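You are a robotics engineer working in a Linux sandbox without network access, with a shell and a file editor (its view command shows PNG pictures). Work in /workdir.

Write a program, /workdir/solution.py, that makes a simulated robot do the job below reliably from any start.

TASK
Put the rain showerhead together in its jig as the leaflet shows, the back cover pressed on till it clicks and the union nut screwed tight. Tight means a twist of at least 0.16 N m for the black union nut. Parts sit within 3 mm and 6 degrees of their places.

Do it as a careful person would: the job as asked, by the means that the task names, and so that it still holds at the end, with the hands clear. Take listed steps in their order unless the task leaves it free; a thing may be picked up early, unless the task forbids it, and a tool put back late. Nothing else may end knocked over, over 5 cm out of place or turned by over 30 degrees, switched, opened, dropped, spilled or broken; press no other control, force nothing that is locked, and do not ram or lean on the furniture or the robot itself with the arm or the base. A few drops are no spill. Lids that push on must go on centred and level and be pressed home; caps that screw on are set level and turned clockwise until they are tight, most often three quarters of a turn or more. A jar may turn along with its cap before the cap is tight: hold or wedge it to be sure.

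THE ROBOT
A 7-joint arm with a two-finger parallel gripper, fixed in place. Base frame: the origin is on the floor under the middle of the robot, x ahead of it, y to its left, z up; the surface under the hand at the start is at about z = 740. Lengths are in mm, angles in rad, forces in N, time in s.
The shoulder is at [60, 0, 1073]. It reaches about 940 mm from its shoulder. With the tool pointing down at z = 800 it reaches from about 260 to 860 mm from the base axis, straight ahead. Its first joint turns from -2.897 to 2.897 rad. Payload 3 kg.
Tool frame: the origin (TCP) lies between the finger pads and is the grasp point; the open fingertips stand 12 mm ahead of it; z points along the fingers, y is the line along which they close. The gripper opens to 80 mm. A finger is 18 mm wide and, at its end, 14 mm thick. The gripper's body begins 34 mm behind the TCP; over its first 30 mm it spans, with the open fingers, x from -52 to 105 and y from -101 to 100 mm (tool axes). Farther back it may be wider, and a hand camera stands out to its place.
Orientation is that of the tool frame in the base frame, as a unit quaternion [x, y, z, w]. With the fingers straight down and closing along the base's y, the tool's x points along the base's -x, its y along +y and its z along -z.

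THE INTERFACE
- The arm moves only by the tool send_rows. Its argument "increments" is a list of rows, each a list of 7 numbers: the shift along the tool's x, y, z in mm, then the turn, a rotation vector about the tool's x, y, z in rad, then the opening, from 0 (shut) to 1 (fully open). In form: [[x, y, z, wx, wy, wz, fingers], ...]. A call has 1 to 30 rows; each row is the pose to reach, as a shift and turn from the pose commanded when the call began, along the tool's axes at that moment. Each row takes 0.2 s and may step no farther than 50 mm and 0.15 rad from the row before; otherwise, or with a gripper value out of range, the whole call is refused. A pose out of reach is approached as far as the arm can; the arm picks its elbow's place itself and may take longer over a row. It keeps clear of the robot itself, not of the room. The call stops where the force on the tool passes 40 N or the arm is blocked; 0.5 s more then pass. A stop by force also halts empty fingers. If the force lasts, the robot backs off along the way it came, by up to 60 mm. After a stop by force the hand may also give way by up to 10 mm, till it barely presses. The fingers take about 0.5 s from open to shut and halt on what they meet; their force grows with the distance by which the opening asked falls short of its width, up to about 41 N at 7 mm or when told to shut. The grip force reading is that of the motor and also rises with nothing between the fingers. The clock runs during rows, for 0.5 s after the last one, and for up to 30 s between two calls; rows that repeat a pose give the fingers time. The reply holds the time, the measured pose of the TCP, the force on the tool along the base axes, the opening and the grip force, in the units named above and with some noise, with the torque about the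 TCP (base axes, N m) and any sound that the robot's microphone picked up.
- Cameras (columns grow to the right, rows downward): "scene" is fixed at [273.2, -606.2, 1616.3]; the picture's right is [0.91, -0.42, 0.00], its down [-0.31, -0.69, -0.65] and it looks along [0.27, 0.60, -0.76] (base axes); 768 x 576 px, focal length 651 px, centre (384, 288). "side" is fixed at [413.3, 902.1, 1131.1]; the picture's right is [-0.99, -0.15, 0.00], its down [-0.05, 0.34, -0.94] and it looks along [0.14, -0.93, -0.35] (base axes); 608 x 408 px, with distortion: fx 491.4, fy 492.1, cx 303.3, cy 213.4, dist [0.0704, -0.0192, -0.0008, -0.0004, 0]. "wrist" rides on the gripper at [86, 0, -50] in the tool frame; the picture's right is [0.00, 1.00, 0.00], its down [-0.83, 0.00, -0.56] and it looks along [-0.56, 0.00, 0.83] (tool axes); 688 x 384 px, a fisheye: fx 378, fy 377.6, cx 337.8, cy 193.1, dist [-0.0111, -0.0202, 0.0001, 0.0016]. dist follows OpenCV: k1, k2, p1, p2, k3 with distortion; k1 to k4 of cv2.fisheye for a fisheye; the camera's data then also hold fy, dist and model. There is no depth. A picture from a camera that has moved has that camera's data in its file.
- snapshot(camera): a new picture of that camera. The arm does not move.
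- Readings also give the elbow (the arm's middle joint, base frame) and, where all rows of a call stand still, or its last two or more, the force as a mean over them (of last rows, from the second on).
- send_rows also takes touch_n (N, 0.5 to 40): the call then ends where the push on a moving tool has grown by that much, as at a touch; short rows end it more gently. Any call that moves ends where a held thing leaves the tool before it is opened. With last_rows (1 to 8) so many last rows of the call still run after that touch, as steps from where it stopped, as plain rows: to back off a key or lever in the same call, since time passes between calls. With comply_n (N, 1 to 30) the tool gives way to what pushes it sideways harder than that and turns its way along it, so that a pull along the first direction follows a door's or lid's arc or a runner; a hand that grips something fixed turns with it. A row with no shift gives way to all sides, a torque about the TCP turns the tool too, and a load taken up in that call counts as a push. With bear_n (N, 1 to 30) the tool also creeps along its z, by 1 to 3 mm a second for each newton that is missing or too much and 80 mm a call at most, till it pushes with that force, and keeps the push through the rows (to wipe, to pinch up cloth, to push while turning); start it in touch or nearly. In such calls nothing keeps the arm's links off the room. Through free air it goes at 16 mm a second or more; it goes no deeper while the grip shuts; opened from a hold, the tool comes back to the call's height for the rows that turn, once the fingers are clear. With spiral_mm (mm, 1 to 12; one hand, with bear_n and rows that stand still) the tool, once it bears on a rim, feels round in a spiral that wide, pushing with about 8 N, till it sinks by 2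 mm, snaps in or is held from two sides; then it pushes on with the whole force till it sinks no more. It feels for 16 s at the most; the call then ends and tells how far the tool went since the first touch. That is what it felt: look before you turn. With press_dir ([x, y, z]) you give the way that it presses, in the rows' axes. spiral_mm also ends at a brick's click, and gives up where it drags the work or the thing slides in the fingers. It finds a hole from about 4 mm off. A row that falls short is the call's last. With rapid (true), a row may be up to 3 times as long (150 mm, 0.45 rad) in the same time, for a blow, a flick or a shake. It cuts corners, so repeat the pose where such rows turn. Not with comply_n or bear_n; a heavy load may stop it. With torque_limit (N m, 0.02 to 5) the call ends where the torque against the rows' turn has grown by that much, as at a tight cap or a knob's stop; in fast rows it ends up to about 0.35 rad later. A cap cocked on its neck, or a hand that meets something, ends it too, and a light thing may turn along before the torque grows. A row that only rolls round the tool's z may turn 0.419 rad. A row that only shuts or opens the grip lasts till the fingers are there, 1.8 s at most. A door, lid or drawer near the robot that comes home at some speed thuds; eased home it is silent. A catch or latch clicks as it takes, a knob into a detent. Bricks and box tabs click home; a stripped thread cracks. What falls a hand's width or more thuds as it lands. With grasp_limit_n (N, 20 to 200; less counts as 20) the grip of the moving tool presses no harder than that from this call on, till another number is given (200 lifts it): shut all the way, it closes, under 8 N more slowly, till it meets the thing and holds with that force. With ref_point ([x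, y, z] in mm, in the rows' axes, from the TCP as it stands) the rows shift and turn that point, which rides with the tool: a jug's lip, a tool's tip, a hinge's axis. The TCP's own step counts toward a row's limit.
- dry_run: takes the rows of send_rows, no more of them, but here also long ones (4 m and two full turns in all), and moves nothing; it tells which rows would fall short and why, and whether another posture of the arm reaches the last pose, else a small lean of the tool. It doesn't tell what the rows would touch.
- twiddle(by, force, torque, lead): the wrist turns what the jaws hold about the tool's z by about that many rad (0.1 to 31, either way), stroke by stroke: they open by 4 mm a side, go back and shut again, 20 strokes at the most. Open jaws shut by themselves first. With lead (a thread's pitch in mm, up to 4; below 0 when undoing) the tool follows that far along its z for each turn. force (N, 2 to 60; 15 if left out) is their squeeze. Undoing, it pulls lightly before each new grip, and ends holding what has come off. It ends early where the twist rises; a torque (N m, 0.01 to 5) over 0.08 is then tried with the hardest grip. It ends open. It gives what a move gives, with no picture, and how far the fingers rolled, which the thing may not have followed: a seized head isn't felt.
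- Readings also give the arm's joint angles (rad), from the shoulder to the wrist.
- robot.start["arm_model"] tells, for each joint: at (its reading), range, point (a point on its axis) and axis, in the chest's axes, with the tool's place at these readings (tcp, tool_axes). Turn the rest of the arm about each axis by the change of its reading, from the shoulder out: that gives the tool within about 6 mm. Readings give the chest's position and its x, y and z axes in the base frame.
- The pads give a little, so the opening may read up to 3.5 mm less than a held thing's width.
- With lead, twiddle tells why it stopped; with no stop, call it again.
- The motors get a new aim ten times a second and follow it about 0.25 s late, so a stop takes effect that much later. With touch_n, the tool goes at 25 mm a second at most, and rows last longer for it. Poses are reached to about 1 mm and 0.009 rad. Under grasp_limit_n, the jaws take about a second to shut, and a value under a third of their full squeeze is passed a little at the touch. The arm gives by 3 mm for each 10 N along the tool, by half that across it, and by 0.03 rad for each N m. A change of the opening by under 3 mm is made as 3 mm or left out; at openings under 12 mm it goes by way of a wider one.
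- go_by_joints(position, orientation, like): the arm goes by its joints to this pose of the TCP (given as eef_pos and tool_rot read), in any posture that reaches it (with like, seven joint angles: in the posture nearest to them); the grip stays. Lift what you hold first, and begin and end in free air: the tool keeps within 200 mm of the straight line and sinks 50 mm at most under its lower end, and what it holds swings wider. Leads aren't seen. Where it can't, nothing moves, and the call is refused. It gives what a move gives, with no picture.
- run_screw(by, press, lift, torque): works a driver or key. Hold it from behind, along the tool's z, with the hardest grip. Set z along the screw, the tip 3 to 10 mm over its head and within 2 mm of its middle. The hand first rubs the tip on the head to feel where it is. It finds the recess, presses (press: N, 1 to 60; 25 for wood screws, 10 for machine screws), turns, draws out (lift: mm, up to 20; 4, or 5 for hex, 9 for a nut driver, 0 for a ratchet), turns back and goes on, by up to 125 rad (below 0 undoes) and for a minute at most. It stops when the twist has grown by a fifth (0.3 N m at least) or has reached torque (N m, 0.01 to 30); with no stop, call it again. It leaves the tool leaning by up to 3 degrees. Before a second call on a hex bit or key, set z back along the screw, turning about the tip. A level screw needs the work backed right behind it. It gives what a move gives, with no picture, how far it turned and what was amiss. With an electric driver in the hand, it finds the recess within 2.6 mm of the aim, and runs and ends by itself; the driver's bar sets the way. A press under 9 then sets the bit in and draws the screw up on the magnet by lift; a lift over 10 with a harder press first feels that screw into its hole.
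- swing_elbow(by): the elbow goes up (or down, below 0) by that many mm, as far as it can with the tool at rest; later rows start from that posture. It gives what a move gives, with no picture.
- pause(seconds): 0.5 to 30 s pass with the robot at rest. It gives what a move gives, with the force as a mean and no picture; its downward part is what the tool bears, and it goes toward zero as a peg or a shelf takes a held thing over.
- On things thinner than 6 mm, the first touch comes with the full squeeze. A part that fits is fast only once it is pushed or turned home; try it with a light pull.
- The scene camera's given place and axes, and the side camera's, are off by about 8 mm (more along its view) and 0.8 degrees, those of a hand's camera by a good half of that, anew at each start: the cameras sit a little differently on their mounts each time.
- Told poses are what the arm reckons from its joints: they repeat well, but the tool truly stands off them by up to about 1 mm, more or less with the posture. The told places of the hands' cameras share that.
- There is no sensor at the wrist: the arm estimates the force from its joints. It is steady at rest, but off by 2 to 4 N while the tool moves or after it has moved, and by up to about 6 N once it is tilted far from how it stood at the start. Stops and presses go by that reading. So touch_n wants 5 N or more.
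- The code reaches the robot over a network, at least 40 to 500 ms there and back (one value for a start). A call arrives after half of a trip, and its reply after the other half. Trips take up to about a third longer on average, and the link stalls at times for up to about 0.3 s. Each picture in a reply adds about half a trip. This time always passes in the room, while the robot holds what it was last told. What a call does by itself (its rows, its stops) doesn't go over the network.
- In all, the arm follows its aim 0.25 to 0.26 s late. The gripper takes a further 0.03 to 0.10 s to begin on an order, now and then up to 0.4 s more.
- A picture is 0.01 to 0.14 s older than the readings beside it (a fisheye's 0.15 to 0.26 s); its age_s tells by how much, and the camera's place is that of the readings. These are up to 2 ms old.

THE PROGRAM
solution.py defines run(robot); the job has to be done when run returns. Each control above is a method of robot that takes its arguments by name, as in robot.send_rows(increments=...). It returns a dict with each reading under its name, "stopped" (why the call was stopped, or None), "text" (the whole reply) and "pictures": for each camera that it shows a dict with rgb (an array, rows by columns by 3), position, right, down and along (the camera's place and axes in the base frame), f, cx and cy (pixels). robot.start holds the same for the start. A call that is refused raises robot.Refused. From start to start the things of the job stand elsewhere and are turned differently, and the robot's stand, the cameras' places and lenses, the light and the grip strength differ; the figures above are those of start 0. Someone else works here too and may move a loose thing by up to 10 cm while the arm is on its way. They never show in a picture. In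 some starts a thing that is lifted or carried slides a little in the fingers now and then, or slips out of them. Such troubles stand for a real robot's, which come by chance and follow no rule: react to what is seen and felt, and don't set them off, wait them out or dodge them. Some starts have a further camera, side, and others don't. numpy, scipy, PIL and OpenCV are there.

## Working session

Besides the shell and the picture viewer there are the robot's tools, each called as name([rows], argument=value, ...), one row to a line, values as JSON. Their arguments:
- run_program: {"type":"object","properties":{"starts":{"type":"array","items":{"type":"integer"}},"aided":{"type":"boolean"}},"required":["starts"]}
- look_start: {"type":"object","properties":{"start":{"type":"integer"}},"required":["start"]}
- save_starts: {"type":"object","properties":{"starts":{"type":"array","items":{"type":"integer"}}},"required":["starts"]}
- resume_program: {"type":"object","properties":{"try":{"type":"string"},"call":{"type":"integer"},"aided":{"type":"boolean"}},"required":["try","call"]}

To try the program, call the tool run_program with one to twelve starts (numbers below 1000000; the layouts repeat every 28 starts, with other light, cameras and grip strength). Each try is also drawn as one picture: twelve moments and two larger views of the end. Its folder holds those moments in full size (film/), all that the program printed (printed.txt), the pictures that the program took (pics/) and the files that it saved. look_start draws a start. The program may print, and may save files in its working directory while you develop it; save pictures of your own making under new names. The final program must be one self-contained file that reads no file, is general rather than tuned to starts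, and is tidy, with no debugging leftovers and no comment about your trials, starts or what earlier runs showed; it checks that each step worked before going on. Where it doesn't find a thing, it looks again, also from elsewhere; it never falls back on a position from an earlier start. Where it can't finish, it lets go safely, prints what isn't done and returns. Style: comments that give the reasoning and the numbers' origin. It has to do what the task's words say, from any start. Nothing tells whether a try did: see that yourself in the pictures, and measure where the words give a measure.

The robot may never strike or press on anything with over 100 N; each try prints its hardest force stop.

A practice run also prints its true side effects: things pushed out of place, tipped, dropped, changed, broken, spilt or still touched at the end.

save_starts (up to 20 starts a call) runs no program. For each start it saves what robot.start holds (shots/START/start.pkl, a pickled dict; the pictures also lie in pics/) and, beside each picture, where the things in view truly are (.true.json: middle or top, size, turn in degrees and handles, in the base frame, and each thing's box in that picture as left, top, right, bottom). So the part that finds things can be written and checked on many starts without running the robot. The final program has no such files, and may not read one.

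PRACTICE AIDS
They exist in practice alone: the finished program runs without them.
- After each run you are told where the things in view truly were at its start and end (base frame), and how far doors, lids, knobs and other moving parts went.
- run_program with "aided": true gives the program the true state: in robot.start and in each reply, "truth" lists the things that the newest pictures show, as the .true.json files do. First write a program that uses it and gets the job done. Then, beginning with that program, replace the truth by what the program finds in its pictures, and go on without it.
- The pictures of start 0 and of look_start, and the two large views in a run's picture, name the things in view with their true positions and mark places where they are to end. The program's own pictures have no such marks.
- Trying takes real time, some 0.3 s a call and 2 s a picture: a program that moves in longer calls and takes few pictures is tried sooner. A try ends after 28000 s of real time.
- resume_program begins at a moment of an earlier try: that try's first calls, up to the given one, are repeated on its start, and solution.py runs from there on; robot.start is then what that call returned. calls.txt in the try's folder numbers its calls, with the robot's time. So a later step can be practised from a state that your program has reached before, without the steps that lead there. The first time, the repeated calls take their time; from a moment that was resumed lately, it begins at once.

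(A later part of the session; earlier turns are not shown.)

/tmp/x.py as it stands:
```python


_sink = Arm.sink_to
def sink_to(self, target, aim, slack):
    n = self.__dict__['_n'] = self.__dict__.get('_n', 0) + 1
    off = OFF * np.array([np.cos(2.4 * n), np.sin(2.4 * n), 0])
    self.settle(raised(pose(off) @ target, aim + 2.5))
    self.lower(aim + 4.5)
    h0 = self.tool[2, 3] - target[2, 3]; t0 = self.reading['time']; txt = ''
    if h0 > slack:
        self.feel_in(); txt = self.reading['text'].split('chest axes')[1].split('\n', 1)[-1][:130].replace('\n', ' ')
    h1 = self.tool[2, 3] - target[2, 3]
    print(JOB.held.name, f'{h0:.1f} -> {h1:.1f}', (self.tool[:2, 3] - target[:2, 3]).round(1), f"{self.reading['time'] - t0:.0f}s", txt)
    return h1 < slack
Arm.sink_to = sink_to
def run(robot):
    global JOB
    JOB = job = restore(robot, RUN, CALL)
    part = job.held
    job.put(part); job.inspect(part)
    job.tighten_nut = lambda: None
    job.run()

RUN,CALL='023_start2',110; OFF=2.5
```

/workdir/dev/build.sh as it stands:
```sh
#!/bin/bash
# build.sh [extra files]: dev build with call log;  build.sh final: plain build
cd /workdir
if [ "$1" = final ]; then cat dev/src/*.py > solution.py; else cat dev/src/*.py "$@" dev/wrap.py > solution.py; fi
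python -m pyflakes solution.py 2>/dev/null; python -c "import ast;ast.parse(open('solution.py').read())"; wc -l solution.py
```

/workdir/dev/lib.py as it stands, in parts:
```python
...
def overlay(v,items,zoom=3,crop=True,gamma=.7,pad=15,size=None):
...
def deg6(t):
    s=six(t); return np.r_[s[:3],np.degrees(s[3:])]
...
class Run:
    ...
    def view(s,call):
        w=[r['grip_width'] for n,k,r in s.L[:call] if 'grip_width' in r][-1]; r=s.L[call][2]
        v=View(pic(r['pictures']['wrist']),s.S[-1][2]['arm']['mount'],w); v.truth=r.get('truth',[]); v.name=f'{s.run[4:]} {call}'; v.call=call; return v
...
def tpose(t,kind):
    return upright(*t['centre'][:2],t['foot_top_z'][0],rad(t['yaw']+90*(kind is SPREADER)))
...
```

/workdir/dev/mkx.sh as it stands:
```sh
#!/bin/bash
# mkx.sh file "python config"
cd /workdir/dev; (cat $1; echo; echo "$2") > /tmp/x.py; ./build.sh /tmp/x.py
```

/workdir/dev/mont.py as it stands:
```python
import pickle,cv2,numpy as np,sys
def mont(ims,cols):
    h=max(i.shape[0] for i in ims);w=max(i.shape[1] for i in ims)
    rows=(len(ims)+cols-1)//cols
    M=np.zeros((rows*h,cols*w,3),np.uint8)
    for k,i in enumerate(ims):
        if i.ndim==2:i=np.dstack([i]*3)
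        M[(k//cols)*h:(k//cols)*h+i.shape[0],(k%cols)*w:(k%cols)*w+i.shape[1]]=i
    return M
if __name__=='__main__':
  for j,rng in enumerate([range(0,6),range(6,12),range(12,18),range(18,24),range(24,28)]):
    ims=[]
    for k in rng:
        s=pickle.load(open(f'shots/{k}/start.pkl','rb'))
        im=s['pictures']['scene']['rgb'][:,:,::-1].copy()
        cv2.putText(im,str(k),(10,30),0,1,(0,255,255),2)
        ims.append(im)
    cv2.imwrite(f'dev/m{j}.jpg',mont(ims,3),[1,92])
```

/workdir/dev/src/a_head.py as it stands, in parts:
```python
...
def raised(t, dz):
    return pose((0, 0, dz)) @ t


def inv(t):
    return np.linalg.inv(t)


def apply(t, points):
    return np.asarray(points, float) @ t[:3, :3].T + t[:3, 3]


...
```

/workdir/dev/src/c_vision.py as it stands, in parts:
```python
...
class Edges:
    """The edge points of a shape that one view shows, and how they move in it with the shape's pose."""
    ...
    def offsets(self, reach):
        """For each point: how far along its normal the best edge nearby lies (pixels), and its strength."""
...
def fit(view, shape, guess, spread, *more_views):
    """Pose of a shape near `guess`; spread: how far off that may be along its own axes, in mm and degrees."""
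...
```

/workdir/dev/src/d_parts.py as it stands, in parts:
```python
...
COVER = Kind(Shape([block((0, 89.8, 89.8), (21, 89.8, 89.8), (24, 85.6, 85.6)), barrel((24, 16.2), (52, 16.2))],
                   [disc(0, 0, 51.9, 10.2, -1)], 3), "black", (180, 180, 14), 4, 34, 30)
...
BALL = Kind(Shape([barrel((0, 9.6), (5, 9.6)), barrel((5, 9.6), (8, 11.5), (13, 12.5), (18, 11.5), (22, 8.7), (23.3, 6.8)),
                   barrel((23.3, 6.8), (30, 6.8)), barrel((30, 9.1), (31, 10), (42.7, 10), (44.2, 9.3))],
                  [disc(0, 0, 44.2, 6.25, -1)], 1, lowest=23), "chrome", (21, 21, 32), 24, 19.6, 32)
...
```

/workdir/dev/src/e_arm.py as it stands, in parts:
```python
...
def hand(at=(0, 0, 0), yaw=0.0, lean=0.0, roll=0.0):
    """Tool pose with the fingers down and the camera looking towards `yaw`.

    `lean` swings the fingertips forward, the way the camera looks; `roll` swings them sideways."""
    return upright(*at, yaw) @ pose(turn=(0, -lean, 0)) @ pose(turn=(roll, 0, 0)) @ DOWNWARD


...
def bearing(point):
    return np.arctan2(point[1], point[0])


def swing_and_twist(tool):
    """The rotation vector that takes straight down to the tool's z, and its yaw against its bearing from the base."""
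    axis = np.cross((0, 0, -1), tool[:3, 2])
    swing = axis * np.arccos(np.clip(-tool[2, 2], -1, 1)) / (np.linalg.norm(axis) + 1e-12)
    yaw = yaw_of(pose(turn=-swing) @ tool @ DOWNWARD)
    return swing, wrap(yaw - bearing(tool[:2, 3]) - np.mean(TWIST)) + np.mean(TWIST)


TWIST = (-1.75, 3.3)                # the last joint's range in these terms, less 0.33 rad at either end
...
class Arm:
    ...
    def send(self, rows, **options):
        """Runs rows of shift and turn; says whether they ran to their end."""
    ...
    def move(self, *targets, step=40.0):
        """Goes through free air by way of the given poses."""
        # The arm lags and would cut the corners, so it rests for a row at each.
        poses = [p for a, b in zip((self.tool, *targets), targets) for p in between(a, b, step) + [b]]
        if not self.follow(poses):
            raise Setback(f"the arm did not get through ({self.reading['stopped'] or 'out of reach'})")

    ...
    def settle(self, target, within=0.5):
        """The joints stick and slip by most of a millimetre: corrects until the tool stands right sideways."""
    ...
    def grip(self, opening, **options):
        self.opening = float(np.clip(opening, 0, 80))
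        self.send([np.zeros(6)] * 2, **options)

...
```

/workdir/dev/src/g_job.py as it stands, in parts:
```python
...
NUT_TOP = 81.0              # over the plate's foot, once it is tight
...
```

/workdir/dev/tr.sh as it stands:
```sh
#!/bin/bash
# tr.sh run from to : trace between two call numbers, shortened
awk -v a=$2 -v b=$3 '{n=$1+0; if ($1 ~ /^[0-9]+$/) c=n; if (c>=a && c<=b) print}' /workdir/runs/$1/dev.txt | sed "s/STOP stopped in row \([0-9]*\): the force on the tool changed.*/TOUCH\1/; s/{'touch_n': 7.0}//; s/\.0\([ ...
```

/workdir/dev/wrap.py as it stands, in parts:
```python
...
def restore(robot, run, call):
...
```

run_program(starts=[12,13,14,15,16,17,18,19], aided=true)

```text
start 12: the program ran to its end; ended at 585 s after 292 calls; force stops 0; side effects: none; picture: runs/030_start12/film.png
truly, at the start (base frame, mm): grey nozzle strip middle [539.0, 177.0, 747.0], turned -84.0 degrees; blue nozzle strip middle [734.0, 266.0, 747.0], turned -97.0 degrees; blue nozzle strip middle [634.0, 211.0, 747.0], turned -119.0 degrees; grey nozzle strip middle [430.0, 112.0, 747.0], turned 63.0 degrees; white water spreader middle [598.0, 328.0, 745.0], turned -89.0 degrees; green flow limiter middle [563.0, -296.0, 746.0], turned -42.0 degrees; red strainer washer middle [573.0, -374.0, 745.0], turned -9.0 degrees; chrome ball joint middle [809.0, -125.0, 762.0], turned 0.0 degrees; shower back cover middle [791.0, -303.0, 767.0], turned -87.0 degrees; black union nut middle [560.0, -225.0, 754.0], turned -45.0 degrees; shower face plate middle [643.0, -44.0, 764.0], turned -90.0 degrees
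truly, at the end (base frame, mm): grey nozzle strip middle [579.0, -44.0, 761.0], turned -90.0 degrees; blue nozzle strip middle [619.0, -44.0, 761.0], turned -90.0 degrees; blue nozzle strip middle [667.0, -44.0, 761.0], turned -90.0 degrees; grey nozzle strip middle [705.0, -43.0, 761.0], turned 90.0 degrees; white water spreader middle [643.0, -44.0, 774.0], turned -90.0 degrees; green flow limiter middle [643.0, -43.0, 792.0], turned -14.0 degrees; red strainer washer middle [643.0, -44.0, 803.0], turned 37.0 degrees; chrome ball joint middle [643.0, -44.0, 830.0], turned 120.0 degrees; shower back cover middle [643.0, -44.0, 788.0], turned -90.0 degrees; black union nut middle [643.0, -44.0, 817.0], turned -30.0 degrees; shower face plate middle [643.0, -44.0, 764.0], turned -90.0 degrees; showerhead leaflet middle [890.0, 124.0, 873.0], turned -89.0 degrees
The showerhead is together and its nut is tight.

start 13: the program ran to its end; ended at 577 s after 276 calls; force stops 0; side effects: none; picture: runs/030_start13/film.png
truly, at the start (base frame, mm): grey nozzle strip middle [794.0, 106.0, 747.0], turned -87.0 degrees; blue nozzle strip middle [567.0, 330.0, 747.0], turned -149.0 degrees; blue nozzle strip middle [613.0, 167.0, 747.0], turned -110.0 degrees; grey nozzle strip middle [728.0, 197.0, 747.0], turned -78.0 degrees; white water spreader middle [434.0, 74.0, 745.0], turned 173.0 degrees; green flow limiter middle [505.0, -196.0, 746.0], turned -4.0 degrees; red strainer washer middle [792.0, -76.0, 745.0], turned 156.0 degrees; chrome ball joint middle [442.0, -293.0, 762.0], turned -6.0 degrees; shower back cover middle [701.0, -304.0, 766.0], turned 85.0 degrees; black union nut middle [462.0, -412.0, 754.0], turned 149.0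 degrees; shower face plate middle [643.0, -44.0, 764.0], turned -90.0 degrees
truly, at the end (base frame, mm): grey nozzle strip middle [580.0, -44.0, 761.0], turned 90.0 degrees; blue nozzle strip middle [667.0, -44.0, 761.0], turned -90.0 degrees; blue nozzle strip middle [619.0, -44.0, 761.0], turned -90.0 degrees; grey nozzle strip middle [706.0, -44.0, 761.0], turned -90.0 degrees; white water spreader middle [643.0, -44.0, 774.0], turned 90.0 degrees; green flow limiter middle [643.0, -44.0, 792.0], turned 4.0 degrees; red strainer washer middle [643.0, -44.0, 803.0], turned 157.0 degrees; chrome ball joint middle [643.0, -44.0, 830.0], turned 25.0 degrees; shower back cover middle [643.0, -44.0, 788.0], turned 90.0 degrees; black union nut middle [643.0, -44.0, 817.0], turned -177.0 degrees; shower face plate middle [643.0, -44.0, 764.0], turned -90.0 degrees; showerhead leaflet middle [944.0, -73.0, 873.0], turned -91.0 degrees
The showerhead is together and its nut is tight.

start 14: the program ran to its end; ended at 540 s after 267 calls; force stops 0; side effects: none; picture: runs/030_start14/film.png
truly, at the start (base frame, mm): grey nozzle strip middle [525.0, 85.0, 747.0], turned -63.0 degrees; blue nozzle strip middle [771.0, 127.0, 747.0], turned 74.0 degrees; blue nozzle strip middle [425.0, -102.0, 747.0], turned -79.0 degrees; grey nozzle strip middle [649.0, 92.0, 747.0], turned -99.0 degrees; white water spreader middle [574.0, 283.0, 745.0], turned 43.0 degrees; green flow limiter middle [526.0, -354.0, 746.0], turned 69.0 degrees; red strainer washer middle [490.0, -151.0, 745.0], turned -86.0 degrees; chrome ball joint middle [416.0, -310.0, 762.0], turned -39.0 degrees; shower back cover middle [707.0, -378.0, 766.0], turned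 -83.0 degrees; black union nut middle [552.0, -497.0, 754.0], turned 10.0 degrees; shower face plate middle [643.0, -144.0, 764.0], turned -90.0 degrees
truly, at the end (base frame, mm): grey nozzle strip middle [579.0, -145.0, 761.0], turned -90.0 degrees; blue nozzle strip middle [667.0, -145.0, 761.0], turned 90.0 degrees; blue nozzle strip middle [618.0, -145.0, 761.0], turned 90.0 degrees; grey nozzle strip middle [705.0, -145.0, 761.0], turned -90.0 degrees; white water spreader middle [643.0, -145.0, 774.0], turned -90.0 degrees; green flow limiter middle [642.0, -145.0, 792.0], turned 105.0 degrees; red strainer washer middle [643.0, -145.0, 803.0], turned -67.0 degrees; chrome ball joint middle [643.0, -145.0, 830.0], turned -5.0 degrees; shower back cover middle [643.0, -144.0, 788.0], turned -90.0 degrees; black union nut middle [643.0, -144.0, 819.0], turned -71.0 degrees; shower face plate middle [643.0, -144.0, 764.0], turned -90.0 degrees; showerhead leaflet middle [936.0, -134.0, 873.0], turned -95.0 degrees
The showerhead is together and its nut is tight.

start 15: the program ran to its end; ended at 585 s after 270 calls; force stops 0; side effects: none; picture: runs/030_start15/film.png
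truly, at the start (base frame, mm): grey nozzle strip middle [200.0, 569.0, 747.0], turned -125.0 degrees; blue nozzle strip middle [356.0, 555.0, 747.0], turned -130.0 degrees; blue nozzle strip middle [448.0, 700.0, 747.0], turned 132.0 degrees; grey nozzle strip middle [347.0, 331.0, 747.0], turned -77.0 degrees; white water spreader middle [188.0, 720.0, 745.0], turned -88.0 degrees; green flow limiter middle [617.0, 348.0, 746.0], turned 145.0 degrees; red strainer washer middle [464.0, 345.0, 745.0], turned 118.0 degrees; chrome ball joint middle [750.0, 145.0, 762.0], turned -109.0 degrees; shower back cover middle [839.0, 384.0, 766.0], turned -70.0 degrees; black union nut middle [529.0, 80.0, 754.0], turned 50.0 degrees; shower face plate middle [521.0, 459.0, 764.0], turned -45.0 degrees
truly, at the end (base frame, mm): grey nozzle strip middle [477.0, 415.0, 761.0], turned -45.0 degrees; blue nozzle strip middle [538.0, 476.0, 761.0], turned -45.0 degrees; blue nozzle strip middle [504.0, 443.0, 761.0], turned 135.0 degrees; grey nozzle strip middle [566.0, 504.0, 761.0], turned -45.0 degrees; white water spreader middle [521.0, 460.0, 774.0], turned 135.0 degrees; green flow limiter middle [521.0, 459.0, 792.0], turned 85.0 degrees; red strainer washer middle [522.0, 459.0, 803.0], turned 129.0 degrees; chrome ball joint middle [521.0, 459.0, 830.0], turned -79.0 degrees; shower back cover middle [521.0, 460.0, 788.0], turned -45.0 degrees; black union nut middle [521.0, 460.0, 817.0], turned 83.0 degrees; shower face plate middle [521.0, 460.0, 764.0], turned -45.0 degrees; showerhead leaflet middle [646.0, 756.0, 873.0], turned -40.0 degrees
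The showerhead is together and its nut is tight.

start 16: the program ran to its end; ended at 664 s after 332 calls; force stops 0; side effects: none; picture: runs/030_start16/film.png
truly, at the start (base frame, mm): grey nozzle strip middle [597.0, 270.0, 747.0], turned 109.0 degrees; blue nozzle strip middle [772.0, -126.0, 747.0], turned -93.0 degrees; blue nozzle strip middle [415.0, 73.0, 747.0], turned 96.0 degrees; grey nozzle strip middle [656.0, 95.0, 747.0], turned 96.0 degrees; white water spreader middle [760.0, 68.0, 745.0], turned -174.0 degrees; green flow limiter middle [417.0, -408.0, 746.0], turned -162.0 degrees; red strainer washer middle [761.0, -265.0, 745.0], turned 165.0 degrees; chrome ball joint middle [574.0, -590.0, 762.0], turned -163.0 degrees; shower back cover middle [785.0, -414.0, 766.0], turned -111.0 degrees; black union nut middle [464.0, -522.0, 754.0], turned -40.0 degrees; shower face plate middle [643.0, -144.0, 764.0], turned -90.0 degrees
truly, at the end (base frame, mm): grey nozzle strip middle [580.0, -144.0, 761.0], turned 90.0 degrees; blue nozzle strip middle [619.0, -145.0, 761.0], turned 90.0 degrees; blue nozzle strip middle [667.0, -145.0, 761.0], turned 90.0 degrees; grey nozzle strip middle [706.0, -144.0, 761.0], turned 90.0 degrees; white water spreader middle [643.0, -144.0, 774.0], turned -90.0 degrees; green flow limiter middle [643.0, -144.0, 792.0], turned -132.0 degrees; red strainer washer middle [642.0, -145.0, 803.0], turned -145.0 degrees; chrome ball joint middle [643.0, -145.0, 830.0], turned -120.0 degrees; shower back cover middle [643.0, -144.0, 788.0], turned 0.0 degrees; black union nut middle [643.0, -144.0, 817.0], turned 4.0 degrees; shower face plate middle [643.0, -144.0, 764.0],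 turned -90.0 degrees; showerhead leaflet middle [924.0, 10.0, 873.0], turned -90.0 degrees
Setback: the arm did not get through (stopped in row 10: the held thing left the tool; the commanded pose is now the measured one).
Setback: the back cover does not show where it should in the hand.
The showerhead is together and its nut is tight.

start 17: the program ran to its end; ended at 614 s after 311 calls; force stops 0; side effects: none; picture: runs/030_start17/film.png
truly, at the start (base frame, mm): grey nozzle strip middle [799.0, 223.0, 747.0], turned -109.0 degrees; blue nozzle strip middle [666.0, 352.0, 747.0], turned 86.0 degrees; blue nozzle strip middle [584.0, 312.0, 747.0], turned -88.0 degrees; grey nozzle strip middle [424.0, 116.0, 747.0], turned 158.0 degrees; white water spreader middle [684.0, 552.0, 745.0], turned -74.0 degrees; green flow limiter middle [491.0, 226.0, 746.0], turned -45.0 degrees; red strainer washer middle [471.0, -145.0, 745.0], turned 165.0 degrees; chrome ball joint middle [427.0, 36.0, 762.0], turned 155.0 degrees; shower back cover middle [844.0, -174.0, 766.0], turned 87.0 degrees; black union nut middle [675.0, -246.0, 754.0], turned -153.0 degrees
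truly, at the end (base frame, mm): grey nozzle strip middle [579.0, 106.0, 761.0], turned -90.0 degrees; blue nozzle strip middle [619.0, 106.0, 761.0], turned 90.0 degrees; blue nozzle strip middle [667.0, 106.0, 761.0], turned -90.0 degrees; grey nozzle strip middle [706.0, 105.0, 761.0], turned -90.0 degrees; white water spreader middle [643.0, 106.0, 774.0], turned -90.0 degrees; green flow limiter middle [643.0, 106.0, 792.0], turned -29.0 degrees; red strainer washer middle [642.0, 106.0, 803.0], turned -168.0 degrees; chrome ball joint middle [643.0, 106.0, 830.0], turned 157.0 degrees; shower back cover middle [643.0, 106.0, 788.0], turned 90.0 degrees; black union nut middle [643.0, 106.0, 817.0], turned -124.0 degrees; shower face plate middle [643.0, 106.0, 764.0], turned -90.0 degrees; showerhead leaflet middle [956.0, 192.0, 873.0], turned -92.0 degrees
The showerhead is together and its nut is tight.

start 18: the program ran to its end; ended at 686 s after 292 calls; force stops 0; side effects: none; picture: runs/030_start18/film.png
truly, at the start (base frame, mm): grey nozzle strip middle [424.0, 69.0, 747.0], turned 105.0 degrees; blue nozzle strip middle [661.0, 152.0, 747.0], turned -90.0 degrees; blue nozzle strip middle [525.0, 136.0, 747.0], turned -84.0 degrees; grey nozzle strip middle [754.0, 137.0, 747.0], turned -109.0 degrees; white water spreader middle [594.0, 329.0, 745.0], turned -77.0 degrees; green flow limiter middle [784.0, 11.0, 746.0], turned -131.0 degrees; red strainer washer middle [477.0, -364.0, 745.0], turned 164.0 degrees; chrome ball joint middle [593.0, -497.0, 762.0], turned -24.0 degrees; shower back cover middle [810.0, -393.0, 766.0], turned 53.0 degrees; black union nut middle [472.0, -211.0, 754.0], turned -35.0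 degrees
truly, at the end (base frame, mm): grey nozzle strip middle [705.0, -95.0, 761.0], turned 90.0 degrees; blue nozzle strip middle [667.0, -95.0, 761.0], turned -90.0 degrees; blue nozzle strip middle [619.0, -95.0, 761.0], turned -90.0 degrees; grey nozzle strip middle [580.0, -95.0, 761.0], turned -90.0 degrees; white water spreader middle [643.0, -95.0, 774.0], turned -90.0 degrees; green flow limiter middle [643.0, -94.0, 792.0], turned -133.0 degrees; red strainer washer middle [643.0, -94.0, 803.0], turned -168.0 degrees; chrome ball joint middle [643.0, -94.0, 830.0], turned 0.0 degrees; shower back cover middle [643.0, -94.0, 788.0], turned 90.0 degrees; black union nut middle [643.0, -94.0, 817.0], turned -22.0 degrees; shower face plate middle [643.0, -94.0, 764.0], turned -90.0 degrees; showerhead leaflet middle [922.0, 17.0, 873.0], turned -91.0 degrees
The showerhead is together and its nut is tight.

start 19: the program ran to its end; ended at 587 s after 267 calls; force stops 1, the hardest at 40 N; side effects: none; picture: runs/030_start19/film.png
truly, at the start (base frame, mm): grey nozzle strip middle [293.0, 403.0, 747.0], turned 158.0 degrees; blue nozzle strip middle [198.0, 571.0, 747.0], turned -30.0 degrees; blue nozzle strip middle [277.0, 626.0, 747.0], turned -35.0 degrees; grey nozzle strip middle [409.0, 756.0, 747.0], turned -41.0 degrees; white water spreader middle [283.0, 712.0, 745.0], turned -133.0 degrees; green flow limiter middle [740.0, 211.0, 746.0], turned 178.0 degrees; red strainer washer middle [683.0, 227.0, 745.0], turned 42.0 degrees; chrome ball joint middle [646.0, 532.0, 762.0], turned -130.0 degrees; shower back cover middle [719.0, 381.0, 767.0], turned -45.0 degrees; black union nut middle [664.0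, 127.0, 754.0], turned 119.0 degrees; shower face plate middle [486.0, 494.0, 764.0], turned -45.0 degrees
truly, at the end (base frame, mm): grey nozzle strip middle [530.0, 538.0, 761.0], turned 135.0 degrees; blue nozzle strip middle [469.0, 476.0, 761.0], turned -45.0 degrees; blue nozzle strip middle [503.0, 510.0, 761.0], turned -45.0 degrees; grey nozzle strip middle [441.0, 449.0, 761.0], turned -45.0 degrees; white water spreader middle [486.0, 493.0, 774.0], turned 135.0 degrees; green flow limiter middle [486.0, 493.0, 792.0], turned -151.0 degrees; red strainer washer middle [486.0, 494.0, 803.0], turned 72.0 degrees; chrome ball joint middle [486.0, 494.0, 830.0], turned -114.0 degrees; shower back cover middle [486.0, 494.0, 788.0], turned -45.0 degrees; black union nut middle [486.0, 494.0, 817.0], turned 175.0 degrees; shower face plate middle [486.0, 494.0, 764.0], turned -45.0 degrees; showerhead leaflet middle [623.0, 757.0, 873.0], turned -49.0 degrees
The showerhead is together and its nut is tight.
```

```bash
cd /workdir/dev; python rep.py 030
```

```text
030_start12 F (9, 107) click [22] spirals [173, 208] nut ['-0.1'] [-0.15] j3 1.82 heard [] gbj 1
    low follow:0.19@120shower check_:0.56@74grey measur:0.6@91 inspec:0.42@232black
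     120 track_down back cover; 123 examine back cover
030_start13 F (14, 261) click [26] spirals [] nut ['-0.2'] [-0.19] j3 1.46 heard [] gbj 1
    low follow:0.79@181chrome check_:0.83@124shower measur:0.72@163 inspec:0.57@212black
030_start14 F (7, 243) click [20] spirals [] nut ['1.3'] [-0.05] j3 1.81 heard [] gbj 1
    low follow:0.71@183chrome check_:0.53@128shower measur:0.72@96 inspec:0.5@214black
030_start15 F (9, 227) click [20] spirals [42, 163, 196] nut ['1.0'] [0.05] j3 0.72 heard [] gbj 0
    low follow:0.53@120shower check_:0.45@126shower measur:0.58@92 inspec:0.51@216black
030_start16 F (13, 318) click [25] spirals [245] nut ['0.1'] [-0.02] j3 1.72 heard [] gbj 1
    low follow:0.66@153shower check_:0.44@159shower measur:0.67@143 inspec:0.66@269black
     34 slide_clear blue strip 3; 80 SETBACK in put: the arm did not get through (stopped in row 10: the; 80 recover; 82 track_down grey strip 4; 84 examine grey strip 4; 129 slide_clear spreader; 159 SETBACK in put: the back cover does not show where it should in th; 159 recover; 160 set_down back cover; 165 track_down back cover; 167 examine back cover
030_start17 F (9, 257) click [23] spirals [] nut ['-0.1'] [-0.16] j3 1.74 heard [] gbj 1
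    low follow:0.08@34grey check_:0.83@137shower measur:0.62@103 inspec:0.56@249black
     34 track_down grey strip 4; 36 examine grey strip 4; 194 track_down ball joint; 196 examine ball joint; 202 track_down ball joint; 204 examine ball joint; 210 track_down ball joint; 212 examine ball joint
030_start18 F (9, 203) click [19] spirals [203] nut ['3.6', '0.3'] [0.02, -0.01] j3 0.99 heard [] gbj 1
    low follow:0.62@130shower check_:0.79@136shower measur:0.6@102 inspec:0.54@225black
     53 track_down blue strip 2; 55 examine blue strip 2
030_start19 F (6, 260) click [23] spirals [] nut ['0.8'] [-0.22] j3 0.61 heard [] gbj 0
    low follow:0.71@32grey check_:0.79@125shower measur:0.59@90 inspec:0.6@210black
```

```bash
cd /workdir/runs; grep -h "torque_limit" 030_start14/dev.txt 030_start18/dev.txt 030_start15/dev.txt| sed "s/tighten_nut<attempt<assemble//; s/{'torque_limit': 0.35}//; s/; the comm.*//" | cut -c1-150; grep -A5 "nut_height$" 030_start14/dev.txt | cut -c1-130;  grep -B2 -A2 "STOP.*\(passed\|40\)" 030_start19/dev.txt | cut -c1-230; grep -i "force" 030_start19/calls.txt | head -3
```

```text
   222 t=412  n=20  p=[642.9, -143.6, 831.1] F=[1.7, 4.6, -0.5] Mz=0.15 w=40.2/44.1   
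   223 t=417  n=20  p=[643.0, -145.8, 830.9] F=[6.6, 2.9, -0.8] Mz=0.03 w=40.2/43.9   
   224 t=420  n=10  p=[641.8, -146.0, 830.3] F=[3.8, 1.9, 1.1] Mz=0.04 w=40.2/44.2   
   231 t=441  n=20  p=[642.5, -144.6, 829.1] F=[3.8, 2.0, -0.1] Mz=0.01 w=41.9/43.9   
   232 t=448  n=20  p=[642.0, -145.1, 828.9] F=[5.6, 2.2, 0.1] Mz=0.14 w=41.9/44.0   
   233 t=450  n=10  p=[641.7, -145.1, 828.7] F=[5.4, 2.8, 0.4] Mz=0.14 w=41.9/44.1   
   241 t=473  n=20  p=[642.8, -144.5, 828.4] F=[-0.1, 4.6, 1.4] Mz=0.16 w=40.7/43.7   
   242 t=478  n=20  p=[641.7, -144.3, 827.8] F=[1.6, 4.5, -0.3] Mz=0.05 w=40.2/42.1   
   243 t=481  n=10  p=[642.6, -144.3, 827.6] F=[3.0, 6.5, 2.2] Mz=0.13 w=40.2/42.1   
   250 t=501  n=20  p=[642.4, -144.3, 826.5] F=[3.3, 1.4, -0.9] Mz=0.21 w=41.4/43.6   
   251 t=505  n=20  p=[642.4, -145.2, 826.2] F=[4.2, 1.7, -0.8] Mz=0.14 w=41.4/43.3   
   252 t=508  n=10  p=[642.1, -145.3, 825.8] F=[3.8, 3.0, -1.0] Mz=0.11 w=41.4/43.9   
   261 t=530  n=20  p=[641.9, -144.5, 825.0] F=[-0.4, 1.7, -0.7] Mz=0.06 w=41.2/43.7  STOP stopped in row 9: the torque grew by the amount asked
   233 t=513  n=20  p=[643.5, -94.2, 831.4] F=[-1.9, 0.5, 1.3] Mz=-0.12 w=41.1/40.6   
   234 t=518  n=20  p=[643.4, -94.4, 830.7] F=[-0.1, -0.1, 1.6] Mz=0.0 w=41.1/40.9   
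   235 t=522  n=10  p=[643.3, -94.4, 830.4] F=[0.3, 0.7, 0.3] Mz=-0.15 w=40.8/40.8   
   244 t=546  n=20  p=[643.3, -94.4, 830.0] F=[-0.7, 0.0, -0.3] Mz=-0.11 w=40.8/41.1   
   245 t=552  n=20  p=[643.3, -94.1, 829.4] F=[-0.9, 0.9, 3.4] Mz=-0.04 w=40.8/40.7   
   246 t=555  n=10  p=[643.6, -94.2, 829.0] F=[-0.8, -1.3, 4.8] Mz=0.02 w=40.8/40.8   
   254 t=579  n=20  p=[643.4, -94.1, 827.9] F=[-0.3, -0.6, 1.4] Mz=-0.23 w=41.9/41.3   
   255 t=583  n=20  p=[643.4, -94.3, 827.4] F=[-1.1, -1.3, 2.6] Mz=0.1 w=41.9/40.8  STOP stopped in row 12: the torque grew by the amount asked
   267 t=612  n=20  p=[643.0, -94.3, 826.6] F=[0.5, -0.6, 2.3] Mz=-0.05 w=41.6/40.6   
   268 t=618  n=20  p=[643.8, -94.2, 826.5] F=[-0.7, 0.1, 1.9] Mz=0.09 w=41.6/40.2   
   269 t=621  n=10  p=[643.5, -94.0, 827.0] F=[-0.7, 0.3, 2.2] Mz=-0.02 w=41.6/40.8   
   276 t=643  n=20  p=[643.6, -94.1, 826.3] F=[-1.4, 0.0, 4.0] Mz=-0.06 w=40.8/41.3   
   277 t=649  n=20  p=[643.6, -94.4, 825.8] F=[-0.5, 0.1, 6.0] Mz=0.08 w=40.8/40.3   
   278 t=652  n=10  p=[643.4, -94.4, 825.5] F=[-1.9, -0.1, 7.5] Mz=-0.07 w=40.8/41.3   
   285 t=673  n=20  p=[643.4, -94.1, 824.9] F=[0.9, -0.7, 2.1] Mz=0.16 w=41.1/41.0   
   286 t=675  n=20  p=[642.1, -95.4, 824.3] F=[-2.0, -0.5, 3.0] Mz=-0.06 w=40.3/37.7  STOP stopped in row 4: the torque grew by the amount asked
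   225 t=451  n=20  p=[522.2, 459.0, 832.4] F=[0.5, -2.2, 3.2] Mz=0.13 w=41.3/27.8   
   226 t=455  n=20  p=[520.1, 460.2, 831.8] F=[-4.5, -1.9, 5.9] Mz=0.15 w=41.3/27.5   
   227 t=458  n=10  p=[520.7, 461.3, 831.3] F=[-6.3, -1.6, 5.9] Mz=0.16 w=41.3/28.0   
   234 t=481  n=20  p=[521.8, 459.3, 830.2] F=[-1.0, 0.0, -0.5] Mz=0.19 w=41.6/28.1   
   235 t=486  n=20  p=[521.3, 459.6, 829.5] F=[-1.6, -2.9, 0.8] Mz=0.19 w=41.6/28.1   
   236 t=489  n=10  p=[521.3, 460.1, 829.2] F=[-1.6, -3.0, 0.8] Mz=0.27 w=41.6/28.0   
   243 t=511  n=20  p=[521.8, 460.0, 828.3] F=[0.6, 2.4, 0.9] Mz=0.18 w=41.4/28.1   
   244 t=515  n=20  p=[521.8, 459.7, 828.0] F=[0.8, 0.5, 0.6] Mz=0.12 w=41.4/27.6   
   245 t=518  n=10  p=[521.8, 459.6, 827.7] F=[-0.1, 0.2, -0.7] Mz=0.14 w=41.4/28.1   
   252 t=539  n=20  p=[521.5, 460.0, 827.7] F=[-1.2, -1.1, 1.1] Mz=0.23 w=41.4/27.4   
   253 t=544  n=20  p=[521.4, 460.2, 827.2] F=[-1.6, -1.7, 1.0] Mz=0.2 w=41.4/27.6   
   254 t=546  n=10  p=[521.4, 460.3, 826.9] F=[-5.1, -0.9, 6.6] Mz=0.18 w=41.4/27.7   
   262 t=568  n=20  p=[521.8, 459.5, 825.8] F=[1.0, -4.5, 2.9] Mz=0.25 w=41.2/27.9   
   263 t=573  n=20  p=[520.8, 460.2, 825.2] F=[-1.9, -2.7, 0.6] Mz=0.17 w=41.2/27.8   
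   264 t=576  n=10  p=[521.0, 460.7, 824.9] F=[1.6, -0.4, -0.2] Mz=0.34 w=41.2/27.8  STOP stopped in row 10: the torque grew by the amount asked
262 nut_height
   263 t=533 move<nut_height<tighten_nut n=2  p=[641.9, -144.7, 857.5] F=[-1.4, 0.6, -2.2] Mz=0.13 w=54.3/0.0   
   264 t=534 grip<nut_height<tighten_nut n=2  p=[641.9, -144.7, 857.4] F=[-1.5, 0.8, -1.9] Mz=0.13 w=27.1/0.1   
   265 t=537 lower<nut_height<tighten_nut n=9 {'touch_n': 7.0} p=[641.7, -145.1, 844.7] F=[-1.5, 1.0, -0.5] Mz=0.21 w=27.1/0.1  ST
   266 t=538 move<nut_height<tighten_nut n=2  p=[641.6, -145.2, 857.5] F=[-1.1, 1.0, -0.7] Mz=0.18 w=27.1/0.2   
   -> 1.3
   58 t=144 move<settle<sink_to n=2  p=[517.7, 495.9, 780.9] F=[-0.8, -1.3, -2.3] Mz=0.12 w=8.6/39.3   
   59 t=146 lower<sink_to<put n=6 {'touch_n': 7.0} p=[517.9, 496.2, 773.3] F=[-1.7, -1.4, 1.7] Mz=0.22 w=8.6/38.8   
   60 t=148 grip<let_go<put n=2  p=[518.1, 495.5, 772.5] F=[-1.1, -1.2, -1.0] Mz=0.09 w=12.7/0.0  STOP stopped in row 1: the force on the tool passed its limit at 40 N (the readings are from af 
   61 t=149 move<let_go<put n=5  p=[517.8, 495.6, 832.1] F=[-0.2, 0.8, -1.2] Mz=0.06 w=12.7/0.2   
61 inspect blue strip 2
```

```bash
cd /workdir/dev; cat > x4.py <<'E'

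def run(robot):
    job = restore(robot, RUN, CALL); arm = job.arm
    def nut():
        r = robot.snapshot(camera="scene")
        t = [t for t in r['truth'] if 'nut' in t['name']]
        return t and (t[0]['yaw'], t[0]['centre'][2], t[0]['foot_top_z'])
    axis = apply(job.plate, (0, 0, NUT_TOP - 6))
    n = 0
    for stroke in range(3):
        tool = hand(axis, bearing(axis) + TWIST[1])
        arm.grip(54); arm.move(raised(tool, arm.tool[2, 3] - tool[2, 3])); arm.settle(tool); arm.grip(0)
        out = []
        z = arm.reading['moment'][2]
        while swing_and_twist(arm.tool)[1] > TWIST[0] + .1:
            d = 0.1 if (arm.reading['moment'][2] - z) < .3 else 0.03
            arm.send([np.r_[0, 0, 0.3 * d, 0, 0, d]] * 3)
            out.append(f"{swing_and_twist(arm.tool)[1]:.2f}:{arm.reading['moment'][2]:.2f}")
            if arm.reading.get('heard') or arm.reading['stopped']: out.append(str(arm.reading.get('heard')) + str(arm.reading['stopped']))
            if arm.reading['moment'][2] - z > .45:
                n += 1
                if n % 5 == 1: out.append(str(nut()))
            if abs(arm.reading['moment'][2]) > 2.5 or n > 40: break
        print(' '.join(out), nut())
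        if abs(arm.reading['moment'][2]) > 2.5 or n > 40: break
    arm.grip(54); print(arm.reading['moment'], nut())
E
./mkx.sh x4.py "RUN,CALL='030_start14',262"
```

```text
1581 solution.py
```

resume_program(try="030_start14", call=262, aided=true)

```text
start 14: the program ran to its end; ended at 625 s after 72 calls; force stops 0; side effects: none; picture: runs/031_start14/film.png
truly, at the start (base frame, mm): grey nozzle strip middle [525.0, 85.0, 747.0], turned -63.0 degrees; blue nozzle strip middle [771.0, 127.0, 747.0], turned 74.0 degrees; blue nozzle strip middle [425.0, -102.0, 747.0], turned -79.0 degrees; grey nozzle strip middle [649.0, 92.0, 747.0], turned -99.0 degrees; white water spreader middle [574.0, 283.0, 745.0], turned 43.0 degrees; green flow limiter middle [526.0, -354.0, 746.0], turned 69.0 degrees; red strainer washer middle [490.0, -151.0, 745.0], turned -86.0 degrees; chrome ball joint middle [416.0, -310.0, 762.0], turned -39.0 degrees; shower back cover middle [707.0, -378.0, 766.0], turned -83.0 degrees; black union nut middle [552.0, -497.0, 754.0], turned 10.0 degrees; shower face plate middle [643.0, -144.0, 764.0], turned -90.0 degrees
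truly, at the end (base frame, mm): grey nozzle strip middle [579.0, -145.0, 761.0], turned -90.0 degrees; blue nozzle strip middle [667.0, -145.0, 761.0], turned 90.0 degrees; blue nozzle strip middle [618.0, -145.0, 761.0], turned 90.0 degrees; grey nozzle strip middle [705.0, -145.0, 761.0], turned -90.0 degrees; white water spreader middle [643.0, -145.0, 774.0], turned -90.0 degrees; green flow limiter middle [642.0, -145.0, 792.0], turned 105.0 degrees; red strainer washer middle [643.0, -145.0, 803.0], turned -67.0 degrees; chrome ball joint middle [643.0, -145.0, 830.0], turned -5.0 degrees; shower back cover middle [643.0, -144.0, 788.0], turned -90.0 degrees; black union nut middle [643.0, -144.0, 817.0], turned 39.0 degrees; shower face plate middle [643.0, -144.0, 764.0], turned -90.0 degrees; showerhead leaflet middle [936.0, -134.0, 873.0], turned -95.0 degrees
3.20:-0.07 3.10:0.16 3.00:0.03 2.90:0.19 2.80:0.06 2.70:0.13 2.60:0.04 2.50:0.11 2.40:0.05 2.30:0.07 2.20:0.02 2.10:0.13 2.00:0.13 1.90:0.08 1.80:0.04 1.70:0.21 1.60:0.09 1.50:0.19 1.40:-0.09 1.30:0.06 1.20:0.06 1.10:0.03 1.00:0.17 0.90:0.14 0.80:0.01 0.70:0.09 0.60:0.04 0.50:0.08 0.40:0.14 0.30:-0.08 0.20:0.00 0.10:0.10 0.00:0.34 -0.10:0.10 -0.20:0.09 -0.30:-0.03 -0.40:0.15 -0.50:0.01 -0.60:0.13 -0.70:0.25 -0.79:0.33 -0.89:0.25 -0.99:0.28 -1.06:1.05 (38.0, 818.0, [803.0, 832.0]) -1.09:1.34 -1.14:0.87 -1.17:0.73 -1.20:0.70 -1.23:0.70 (38.0, 818.0, [804.0, 833.0]) -1.26:0.53 -1.29:0.60 -1.33:0.57 -1.36:0.23 -1.46:0.56 -1.48:0.73 (38.0, 819.0, [804.0, 833.0]) -1.50:1.04 -1.53:1.12 -1.56:1.16 -1.59:1.06 -1.62:0.92 (38.0, 819.0, [805.0, 834.0]) -1.66:0.98 (38.0, 820.0, [805.0, 835.0])
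<run_path>.Setback: a move was refused (row 1 steps farther than a row can; nothing moved)
```

```bash
cd /workdir/dev; ./tr.sh 030_start17 192 222 175 | grep -v "move<"; ./tr.sh 030_start16 72 88 190;  ./tr.sh 030_start16 150 180 175 | grep -v "move<"; ./tr.sh 030_start15 118 127 175 | grep -v "move<"
```

```text
 192 FIT measure_head s=0.75 d=[0.2 -0.1 -0.2 -0.0 -0.0 -0] 
 192 FIT inspect s=0.74 d=[-0.6 0.2 -0.1 0.2 -0.1 -0] est [642,106.6,803.2] true red [643,106,803] -169.0 0 [798,808]
 seated [-0.1 0.6 48.0 0.0 0.0 -60]
192 take ball joint
192 plan ball joint
 plan: part [425.9 35.0 740.0 0.0 0.0 30] grasp [0.0 0.0 44.0 0.0 0.0 0] twist 0.44 reach 61
 194 FIT follow_up s=0.43 d=[-2.8 0.2 -0.0 0.0 0.0 -0] est [423.3,33.8,762.1] true chrome [427,36,762] 155.0 0 [740,784]
194 track_down ball joint
196 clues ball joint
 -> ['[426.2 36.1 740.0 0.0 0.0 0]','[256.2 418.1 740.0 0.0 0.0 0]','[258.2 318.1 740.0 0.0 0.0 0]']
196 examine ball joint
 -> True ('[426.6 37.2 738.9 0.0 0.0 0]','proper') [([427,36,762],155,0)] best [0.59,0.44,0.39,0.31]
200 plan ball joint
 plan: part [426.6 37.2 738.9 0.0 0.0 30] grasp [0.0 0.0 44.0 0.0 0.0 0] twist 0.44 reach 63
 202 FIT follow_up s=0.40 d=[-4.5 -0.1 -0.2 -0.0 -0.0 -0] est [422.7,34.9,760.8] true chrome [427,36,762] 155.0 0 [740,784]
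202 track_down ball joint
204 clues ball joint
 -> ['[427.1 35.1 740.0 0.0 0.0 0]','[257.1 419.1 740.0 0.0 0.0 0]','[257.1 339.1 740.0 0.0 0.0 0]']
204 examine ball joint
 -> True ('[426.6 37.7 738.2 -0.0 -0.0 -0]','proper') [([427,36,762],155,0)] best [0.66,0.44,0.4,0.31]
208 plan ball joint
 plan: part [426.6 37.7 738.2 -0.0 -0.0 30] grasp [0.0 0.0 44.0 0.0 0.0 0] twist 0.44 reach 63
 210 FIT follow_up s=0.44 d=[-2.0 -0.5 -0.2 -0.0 -0.0 -0] est [425.1,36.2,760.2] true chrome [427,36,762] 155.0 0 [740,784]
210 track_down ball joint
212 clues ball joint
 -> ['[427.0 35.8 740.0 0.0 0.0 0]','[257.0 419.8 740.0 0.0 0.0 0]','[557.6 71.7 785.2 0.0 0.0 0]']
212 examine ball joint
 -> True ('[426.7 37.3 738.3 -0.0 -0.0 -0]','proper') [([427,36,762],155,0)] best [0.61,0.52,0.38,0.35]
216 plan ball joint
 plan: part [426.7 37.3 738.3 -0.0 -0.0 30] grasp [0.0 0.0 44.0 0.0 0.0 0] twist 0.44 reach 63
 218 FIT follow_up s=0.46 d=[-4.2 -0.5 -0.2 -0.0 -0.0 -0] est [423.3,34.8,760.2] true chrome [427,36,762] 155.0 0 [740,784]
 220 FIT follow_up s=0.80 d=[3.6 0.1 0.4 -0.0 0.0 -0] est [426.3,36.7,760.6] true chrome [427,36,762] 155.0 0 [740,784]
 222 t=407 lower<take n=7 p=[426.8,36.4,781.7] F=[0.4,0,-0.7] w=33.0/0.1 
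 72 FIT measure_head s=1.00 d=[-0.3 -0.2 -0.1 -0.0 0.0 -0.1] 
 72 FIT inspect s=0.77 d=[0.1 -0.2 -0.0 -0.5 0.1 -0.2] est [706.7,-143.9,760.7] true grey [707,-145,761] 90.0 0 [754,769]
 seated [0.1 -63.2 4.0 0.0 0.0 -0.2]
72 take grey strip 4
72 plan grey strip 4
 plan: part [597.6 268.5 740.0 0.0 0.0 108.9] grasp [0.0 0.0 20.8 0.0 0.0 0] twist 1.48 reach 195
 73 t=160 move<travel<look_from n=16 p=[597.5,268,856] F=[-1.2,0.9,0.1] w=18.7/0.1 
 74 FIT follow_up s=0.92 d=[1.9 -0.0 -0.9 -0.0 0.0 0.1] est [597.1,270.3,746.6] true grey [597,270,747] 109.0 0 [740,755]
 75 t=162 move<travel<look_from n=7 p=[596.3,269.5,794.5] F=[-0.9,0.1,-0.5] w=18.7/0.1 
 76 FIT follow_up s=0.90 d=[0.2 0.4 0.0 -0.0 0.0 0.1] est [596.6,270.4,746.6] true grey [597,270,747] 109.0 0 [740,755]
 77 t=163 move<settle<take n=2 p=[595.3,269.4,773.5] F=[1.2,-0.5,1.2] w=18.7/0.0 
 78 t=165 lower<take n=7 p=[595.5,269.4,760.1] F=[0.4,-0.7,0.9] w=18.7/0.1 
 79 t=166 grip<take n=2 p=[595.5,269.4,760.1] F=[0.4,-1.3,1.6] w=8.6/41.0 
79 put grey strip 4
 80 t=169 move<travel<put n=20 p=[588.5,107.6,780.8] F=[0.1,0.8,-0.2] w=0.0/32.3 STOP stopped in row 10: the held thing left the tool; the commanded pose is now the measured on 
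80 SETBACK in put: the arm did not get through (stopped in row 10: the held thing left the tool; the commanded pose is now the measured one)
80 recover
 81 t=170 grip<recover n=2 p=[588.4,107.6,780.6] F=[0,-0.2,0.2] w=5.9/0.2 
 82 t=171 recover<assemble n=2 p=[588.4,107.9,830.6] F=[1.3,0.2,0.3] w=5.9/0.0 
82 take grey strip 4
82 track_down grey strip 4
 83 t=175 move<travel<look_from n=18 p=[620.6,134.4,970.6] F=[-0.4,-1.9,-0.7] w=80.0/0.0 
84 clues grey strip 4
 -> ['[591.8 158.1 740.0 0.0 0.0 102]','[576.6 225.6 742.1 -0.0 -0.0 103.3]','[243.8 330.1 740.0 0.0 0.0 90]']
84 examine grey strip 4
 85 t=183 move<travel<look_from n=11 p=[631.9,168,859.7] F=[-1.9,-0.3,0.6] w=80.0/0.0 
 87 t=186 move<travel<look_from n=11 p=[556.2,148.2,862.9] F=[0.4,-0.1,-0.3] w=80.0/0.0 
 -> True ('[592.1 158.5 739.3 0.0 -0.2 103.2]','proper') [([591,158,747],103,0),([707,-145,761],90,0)] best [0.86,0.86,0.86,0.86]
88 plan grey strip 4
 plan: part [592.1 158.5 739.3 0.0 -0.2 103.2] grasp [0.0 0.0 20.8 0.0 0.0 0] twist 1.54 reach 240
 151 FIT follow_up s=0.81 d=[-0.8 2.1 -0.8 0.0 0.0 -0] est [785,-413.1,765.2] true shower [785,-414,766] -111.0 0 [740,793]
 153 FIT follow_up s=0.66 d=[0.7 0.5 -0.2 0.0 0.0 0] est [785.8,-412.9,765] true shower [785,-414,766] -111.0 0 [740,793]
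 155 t=298 lower<take n=8 p=[785.3,-414,783.2] F=[1.1,-1.7,1.1] w=47.2/0.1 
 156 t=300 grip<take n=2 p=[785.2,-414.1,783.2] F=[1.4,-1.4,0.9] w=33.5/40.9 
156 put back cover
 159 FIT check_grip s=0.44 d=[2.0 0.4 -0.6 0.2 0.1 0] est [645.6,-143.8,813.8] true shower [643,-144,816] -90.0 1 [788,844]
 159 FIT check_grip s=0.44 d=[2.2 0.5 -0.6 0.2 0.1 0] est [645.8,-143.7,813.8] true shower [643,-144,816] -90.0 1 [788,844]
159 SETBACK in put: the back cover does not show where it should in the hand
159 recover
 160 t=306 recover<assemble n=1 p=[643,-145.2,852.9] F=[1.1,-0.7,-0.8] w=33.5/41.5 
160 set_down back cover
 163 t=314 lower<set_down<recover n=10 p=[656.6,92.8,783.3] F=[-1,-0.8,2.7] w=33.5/40.6 
 164 t=316 grip<let_go<set_down n=2 p=[656,93.5,781.4] F=[-1.1,-0.8,-0.3] w=43.7/0.1 
165 take back cover
165 track_down back cover
167 clues back cover
 -> ['[658.1 92.9 740.0 0.0 0.0 6]','[657.8 92.4 739.1 -0.0 -0.0 98.4]','[258.1 272.9 740.0 0.0 0.0 6]']
167 examine back cover
 -> True ('[657.4 92.8 739.1 -0.2 0.0 8.4]','proper') [([657,92,767],9,0)] best [0.78,0.78,0.78,0.31]
171 plan back cover
 plan: part [657.4 92.8 739.1 -0.2 0.0 8.4] grasp [0.0 0.0 42.0 0.0 0.0 0] twist 0.01 reach 195
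 173 FIT follow_up s=0.92 d=[-0.2 0.3 0.0 0.0 -0.0 -0.2] est [657.2,93.2,765.1] true shower [657,92,767] 9.0 0 [740,793]
 175 FIT follow_up s=0.78 d=[-0.1 0.2 -0.4 0.0 0.0 0.1] est [657.1,93.4,764.7] true shower [657,92,767] 9.0 0 [740,793]
 177 t=340 lower<take n=8 p=[656.4,92.2,781] F=[0.7,-2.3,0.8] w=47.6/0.0 
 178 t=341 grip<take n=2 p=[656.4,92,781.1] F=[0.5,-2.2,1.2] w=33.5/40.8 
178 put back cover
 180 FIT check_grip s=0.70 d=[-0.2 0.1 0.3 0.5 0.0 0.1] est [643.7,-143.7,814.9] true shower [644,-144,816] 0.0 0 [789,843]
 118 FIT follow_up s=0.69 d=[-0.9 0.2 0.7 0.0 0.0 0.1] est [840.6,384.3,766.7] true shower [839,384,766] -70.0 0 [740,793]
 120 FIT follow_up s=0.53 d=[1.0 0.3 0.2 0.0 -0.0 0] est [841.4,384.9,766.9] true shower [839,384,766] -70.0 0 [740,793]
 122 t=265 lower<take n=7 p=[840.7,385.8,785.7] F=[0.3,0.4,-0.6] w=47.2/0.1 
 123 t=266 grip<take n=2 p=[840.6,386,785.5] F=[0.1,0.5,-1.3] w=33.6/27.2 
123 put back cover
 126 FIT check_grip s=0.48 d=[3.7 0.4 -1.4 0.0 0.1 -0.1] est [525.7,462.7,814.5] true shower [521,459,816] -45.0 0 [789,843]
 126 FIT check_grip s=0.45 d=[-0.5 0.4 -1.4 0.0 -0.0 -0.1] est [522.7,459.7,814.4] true shower [521,459,816] -45.0 0 [789,843]
```

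```bash
cd /workdir/dev; cat > t15.py <<'E'
exec(open('lib.py').read())
ims=[]
for run,calls in (('030_start16',(159,)),('030_start15',(126,)),('030_start14',(128,)),('030_start17',(194,198,200,220))):
    R=Run(run)
    for c in calls:
        v=R.view(c)
        kind=BALL if c>190 else COVER
        t=[t for t in v.truth if ('ball' if c>190 else 'cover') in t['name']][0]
        w=tpose(t,kind)
        if kind is COVER:
            job=R.job(c); g=v.tool@inv(job.grasp); w,s=fit(v,kind.shape,g,(1.5,1.5,.5,2,1,1)); print(s,deg6(inv(g)@w))
            e=Edges(v,kind.shape,w); m,st=e.offsets(1); print([(int((e.groups==k).sum()),((abs(m)<1.2)&(st>.04))[e.groups==k].mean().round(2)) for k in range(3) if (e.groups==k).any()])
        ims.append(overlay(v,[(kind.shape,w)],crop=c>190,size=(760,424) if c<190 else (190,424),gamma=.55))
H=424;W=760
ims=[cv2.copyMakeBorder(i,0,H-i.shape[0],0,(W if k<3 else 190)-i.shape[1],0) for k,i in enumerate(ims)]
cv2.imwrite('o.png',np.vstack([np.hstack(ims[:2]),np.hstack(ims[2:])]))
E
python t15.py
```

```text
0.44089998458930496 [ 1.98  0.37 -0.63  0.19  0.13  0.03]
[(20, np.float64(0.0)), (103, np.float64(0.96)), (21, np.float64(0.38))]
0.475754894163138 [ 3.73  0.36 -1.36  0.04  0.07 -0.14]
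[(40, np.float64(0.0)), (104, np.float64(0.9)), (34, np.float64(0.56))]
0.5599779513894225 [-0.24  0.01 -0.21 -0.26  0.07  0.07]
[(7, np.float64(0.0)), (106, np.float64(0.91)), (25, np.float64(0.72))]
```

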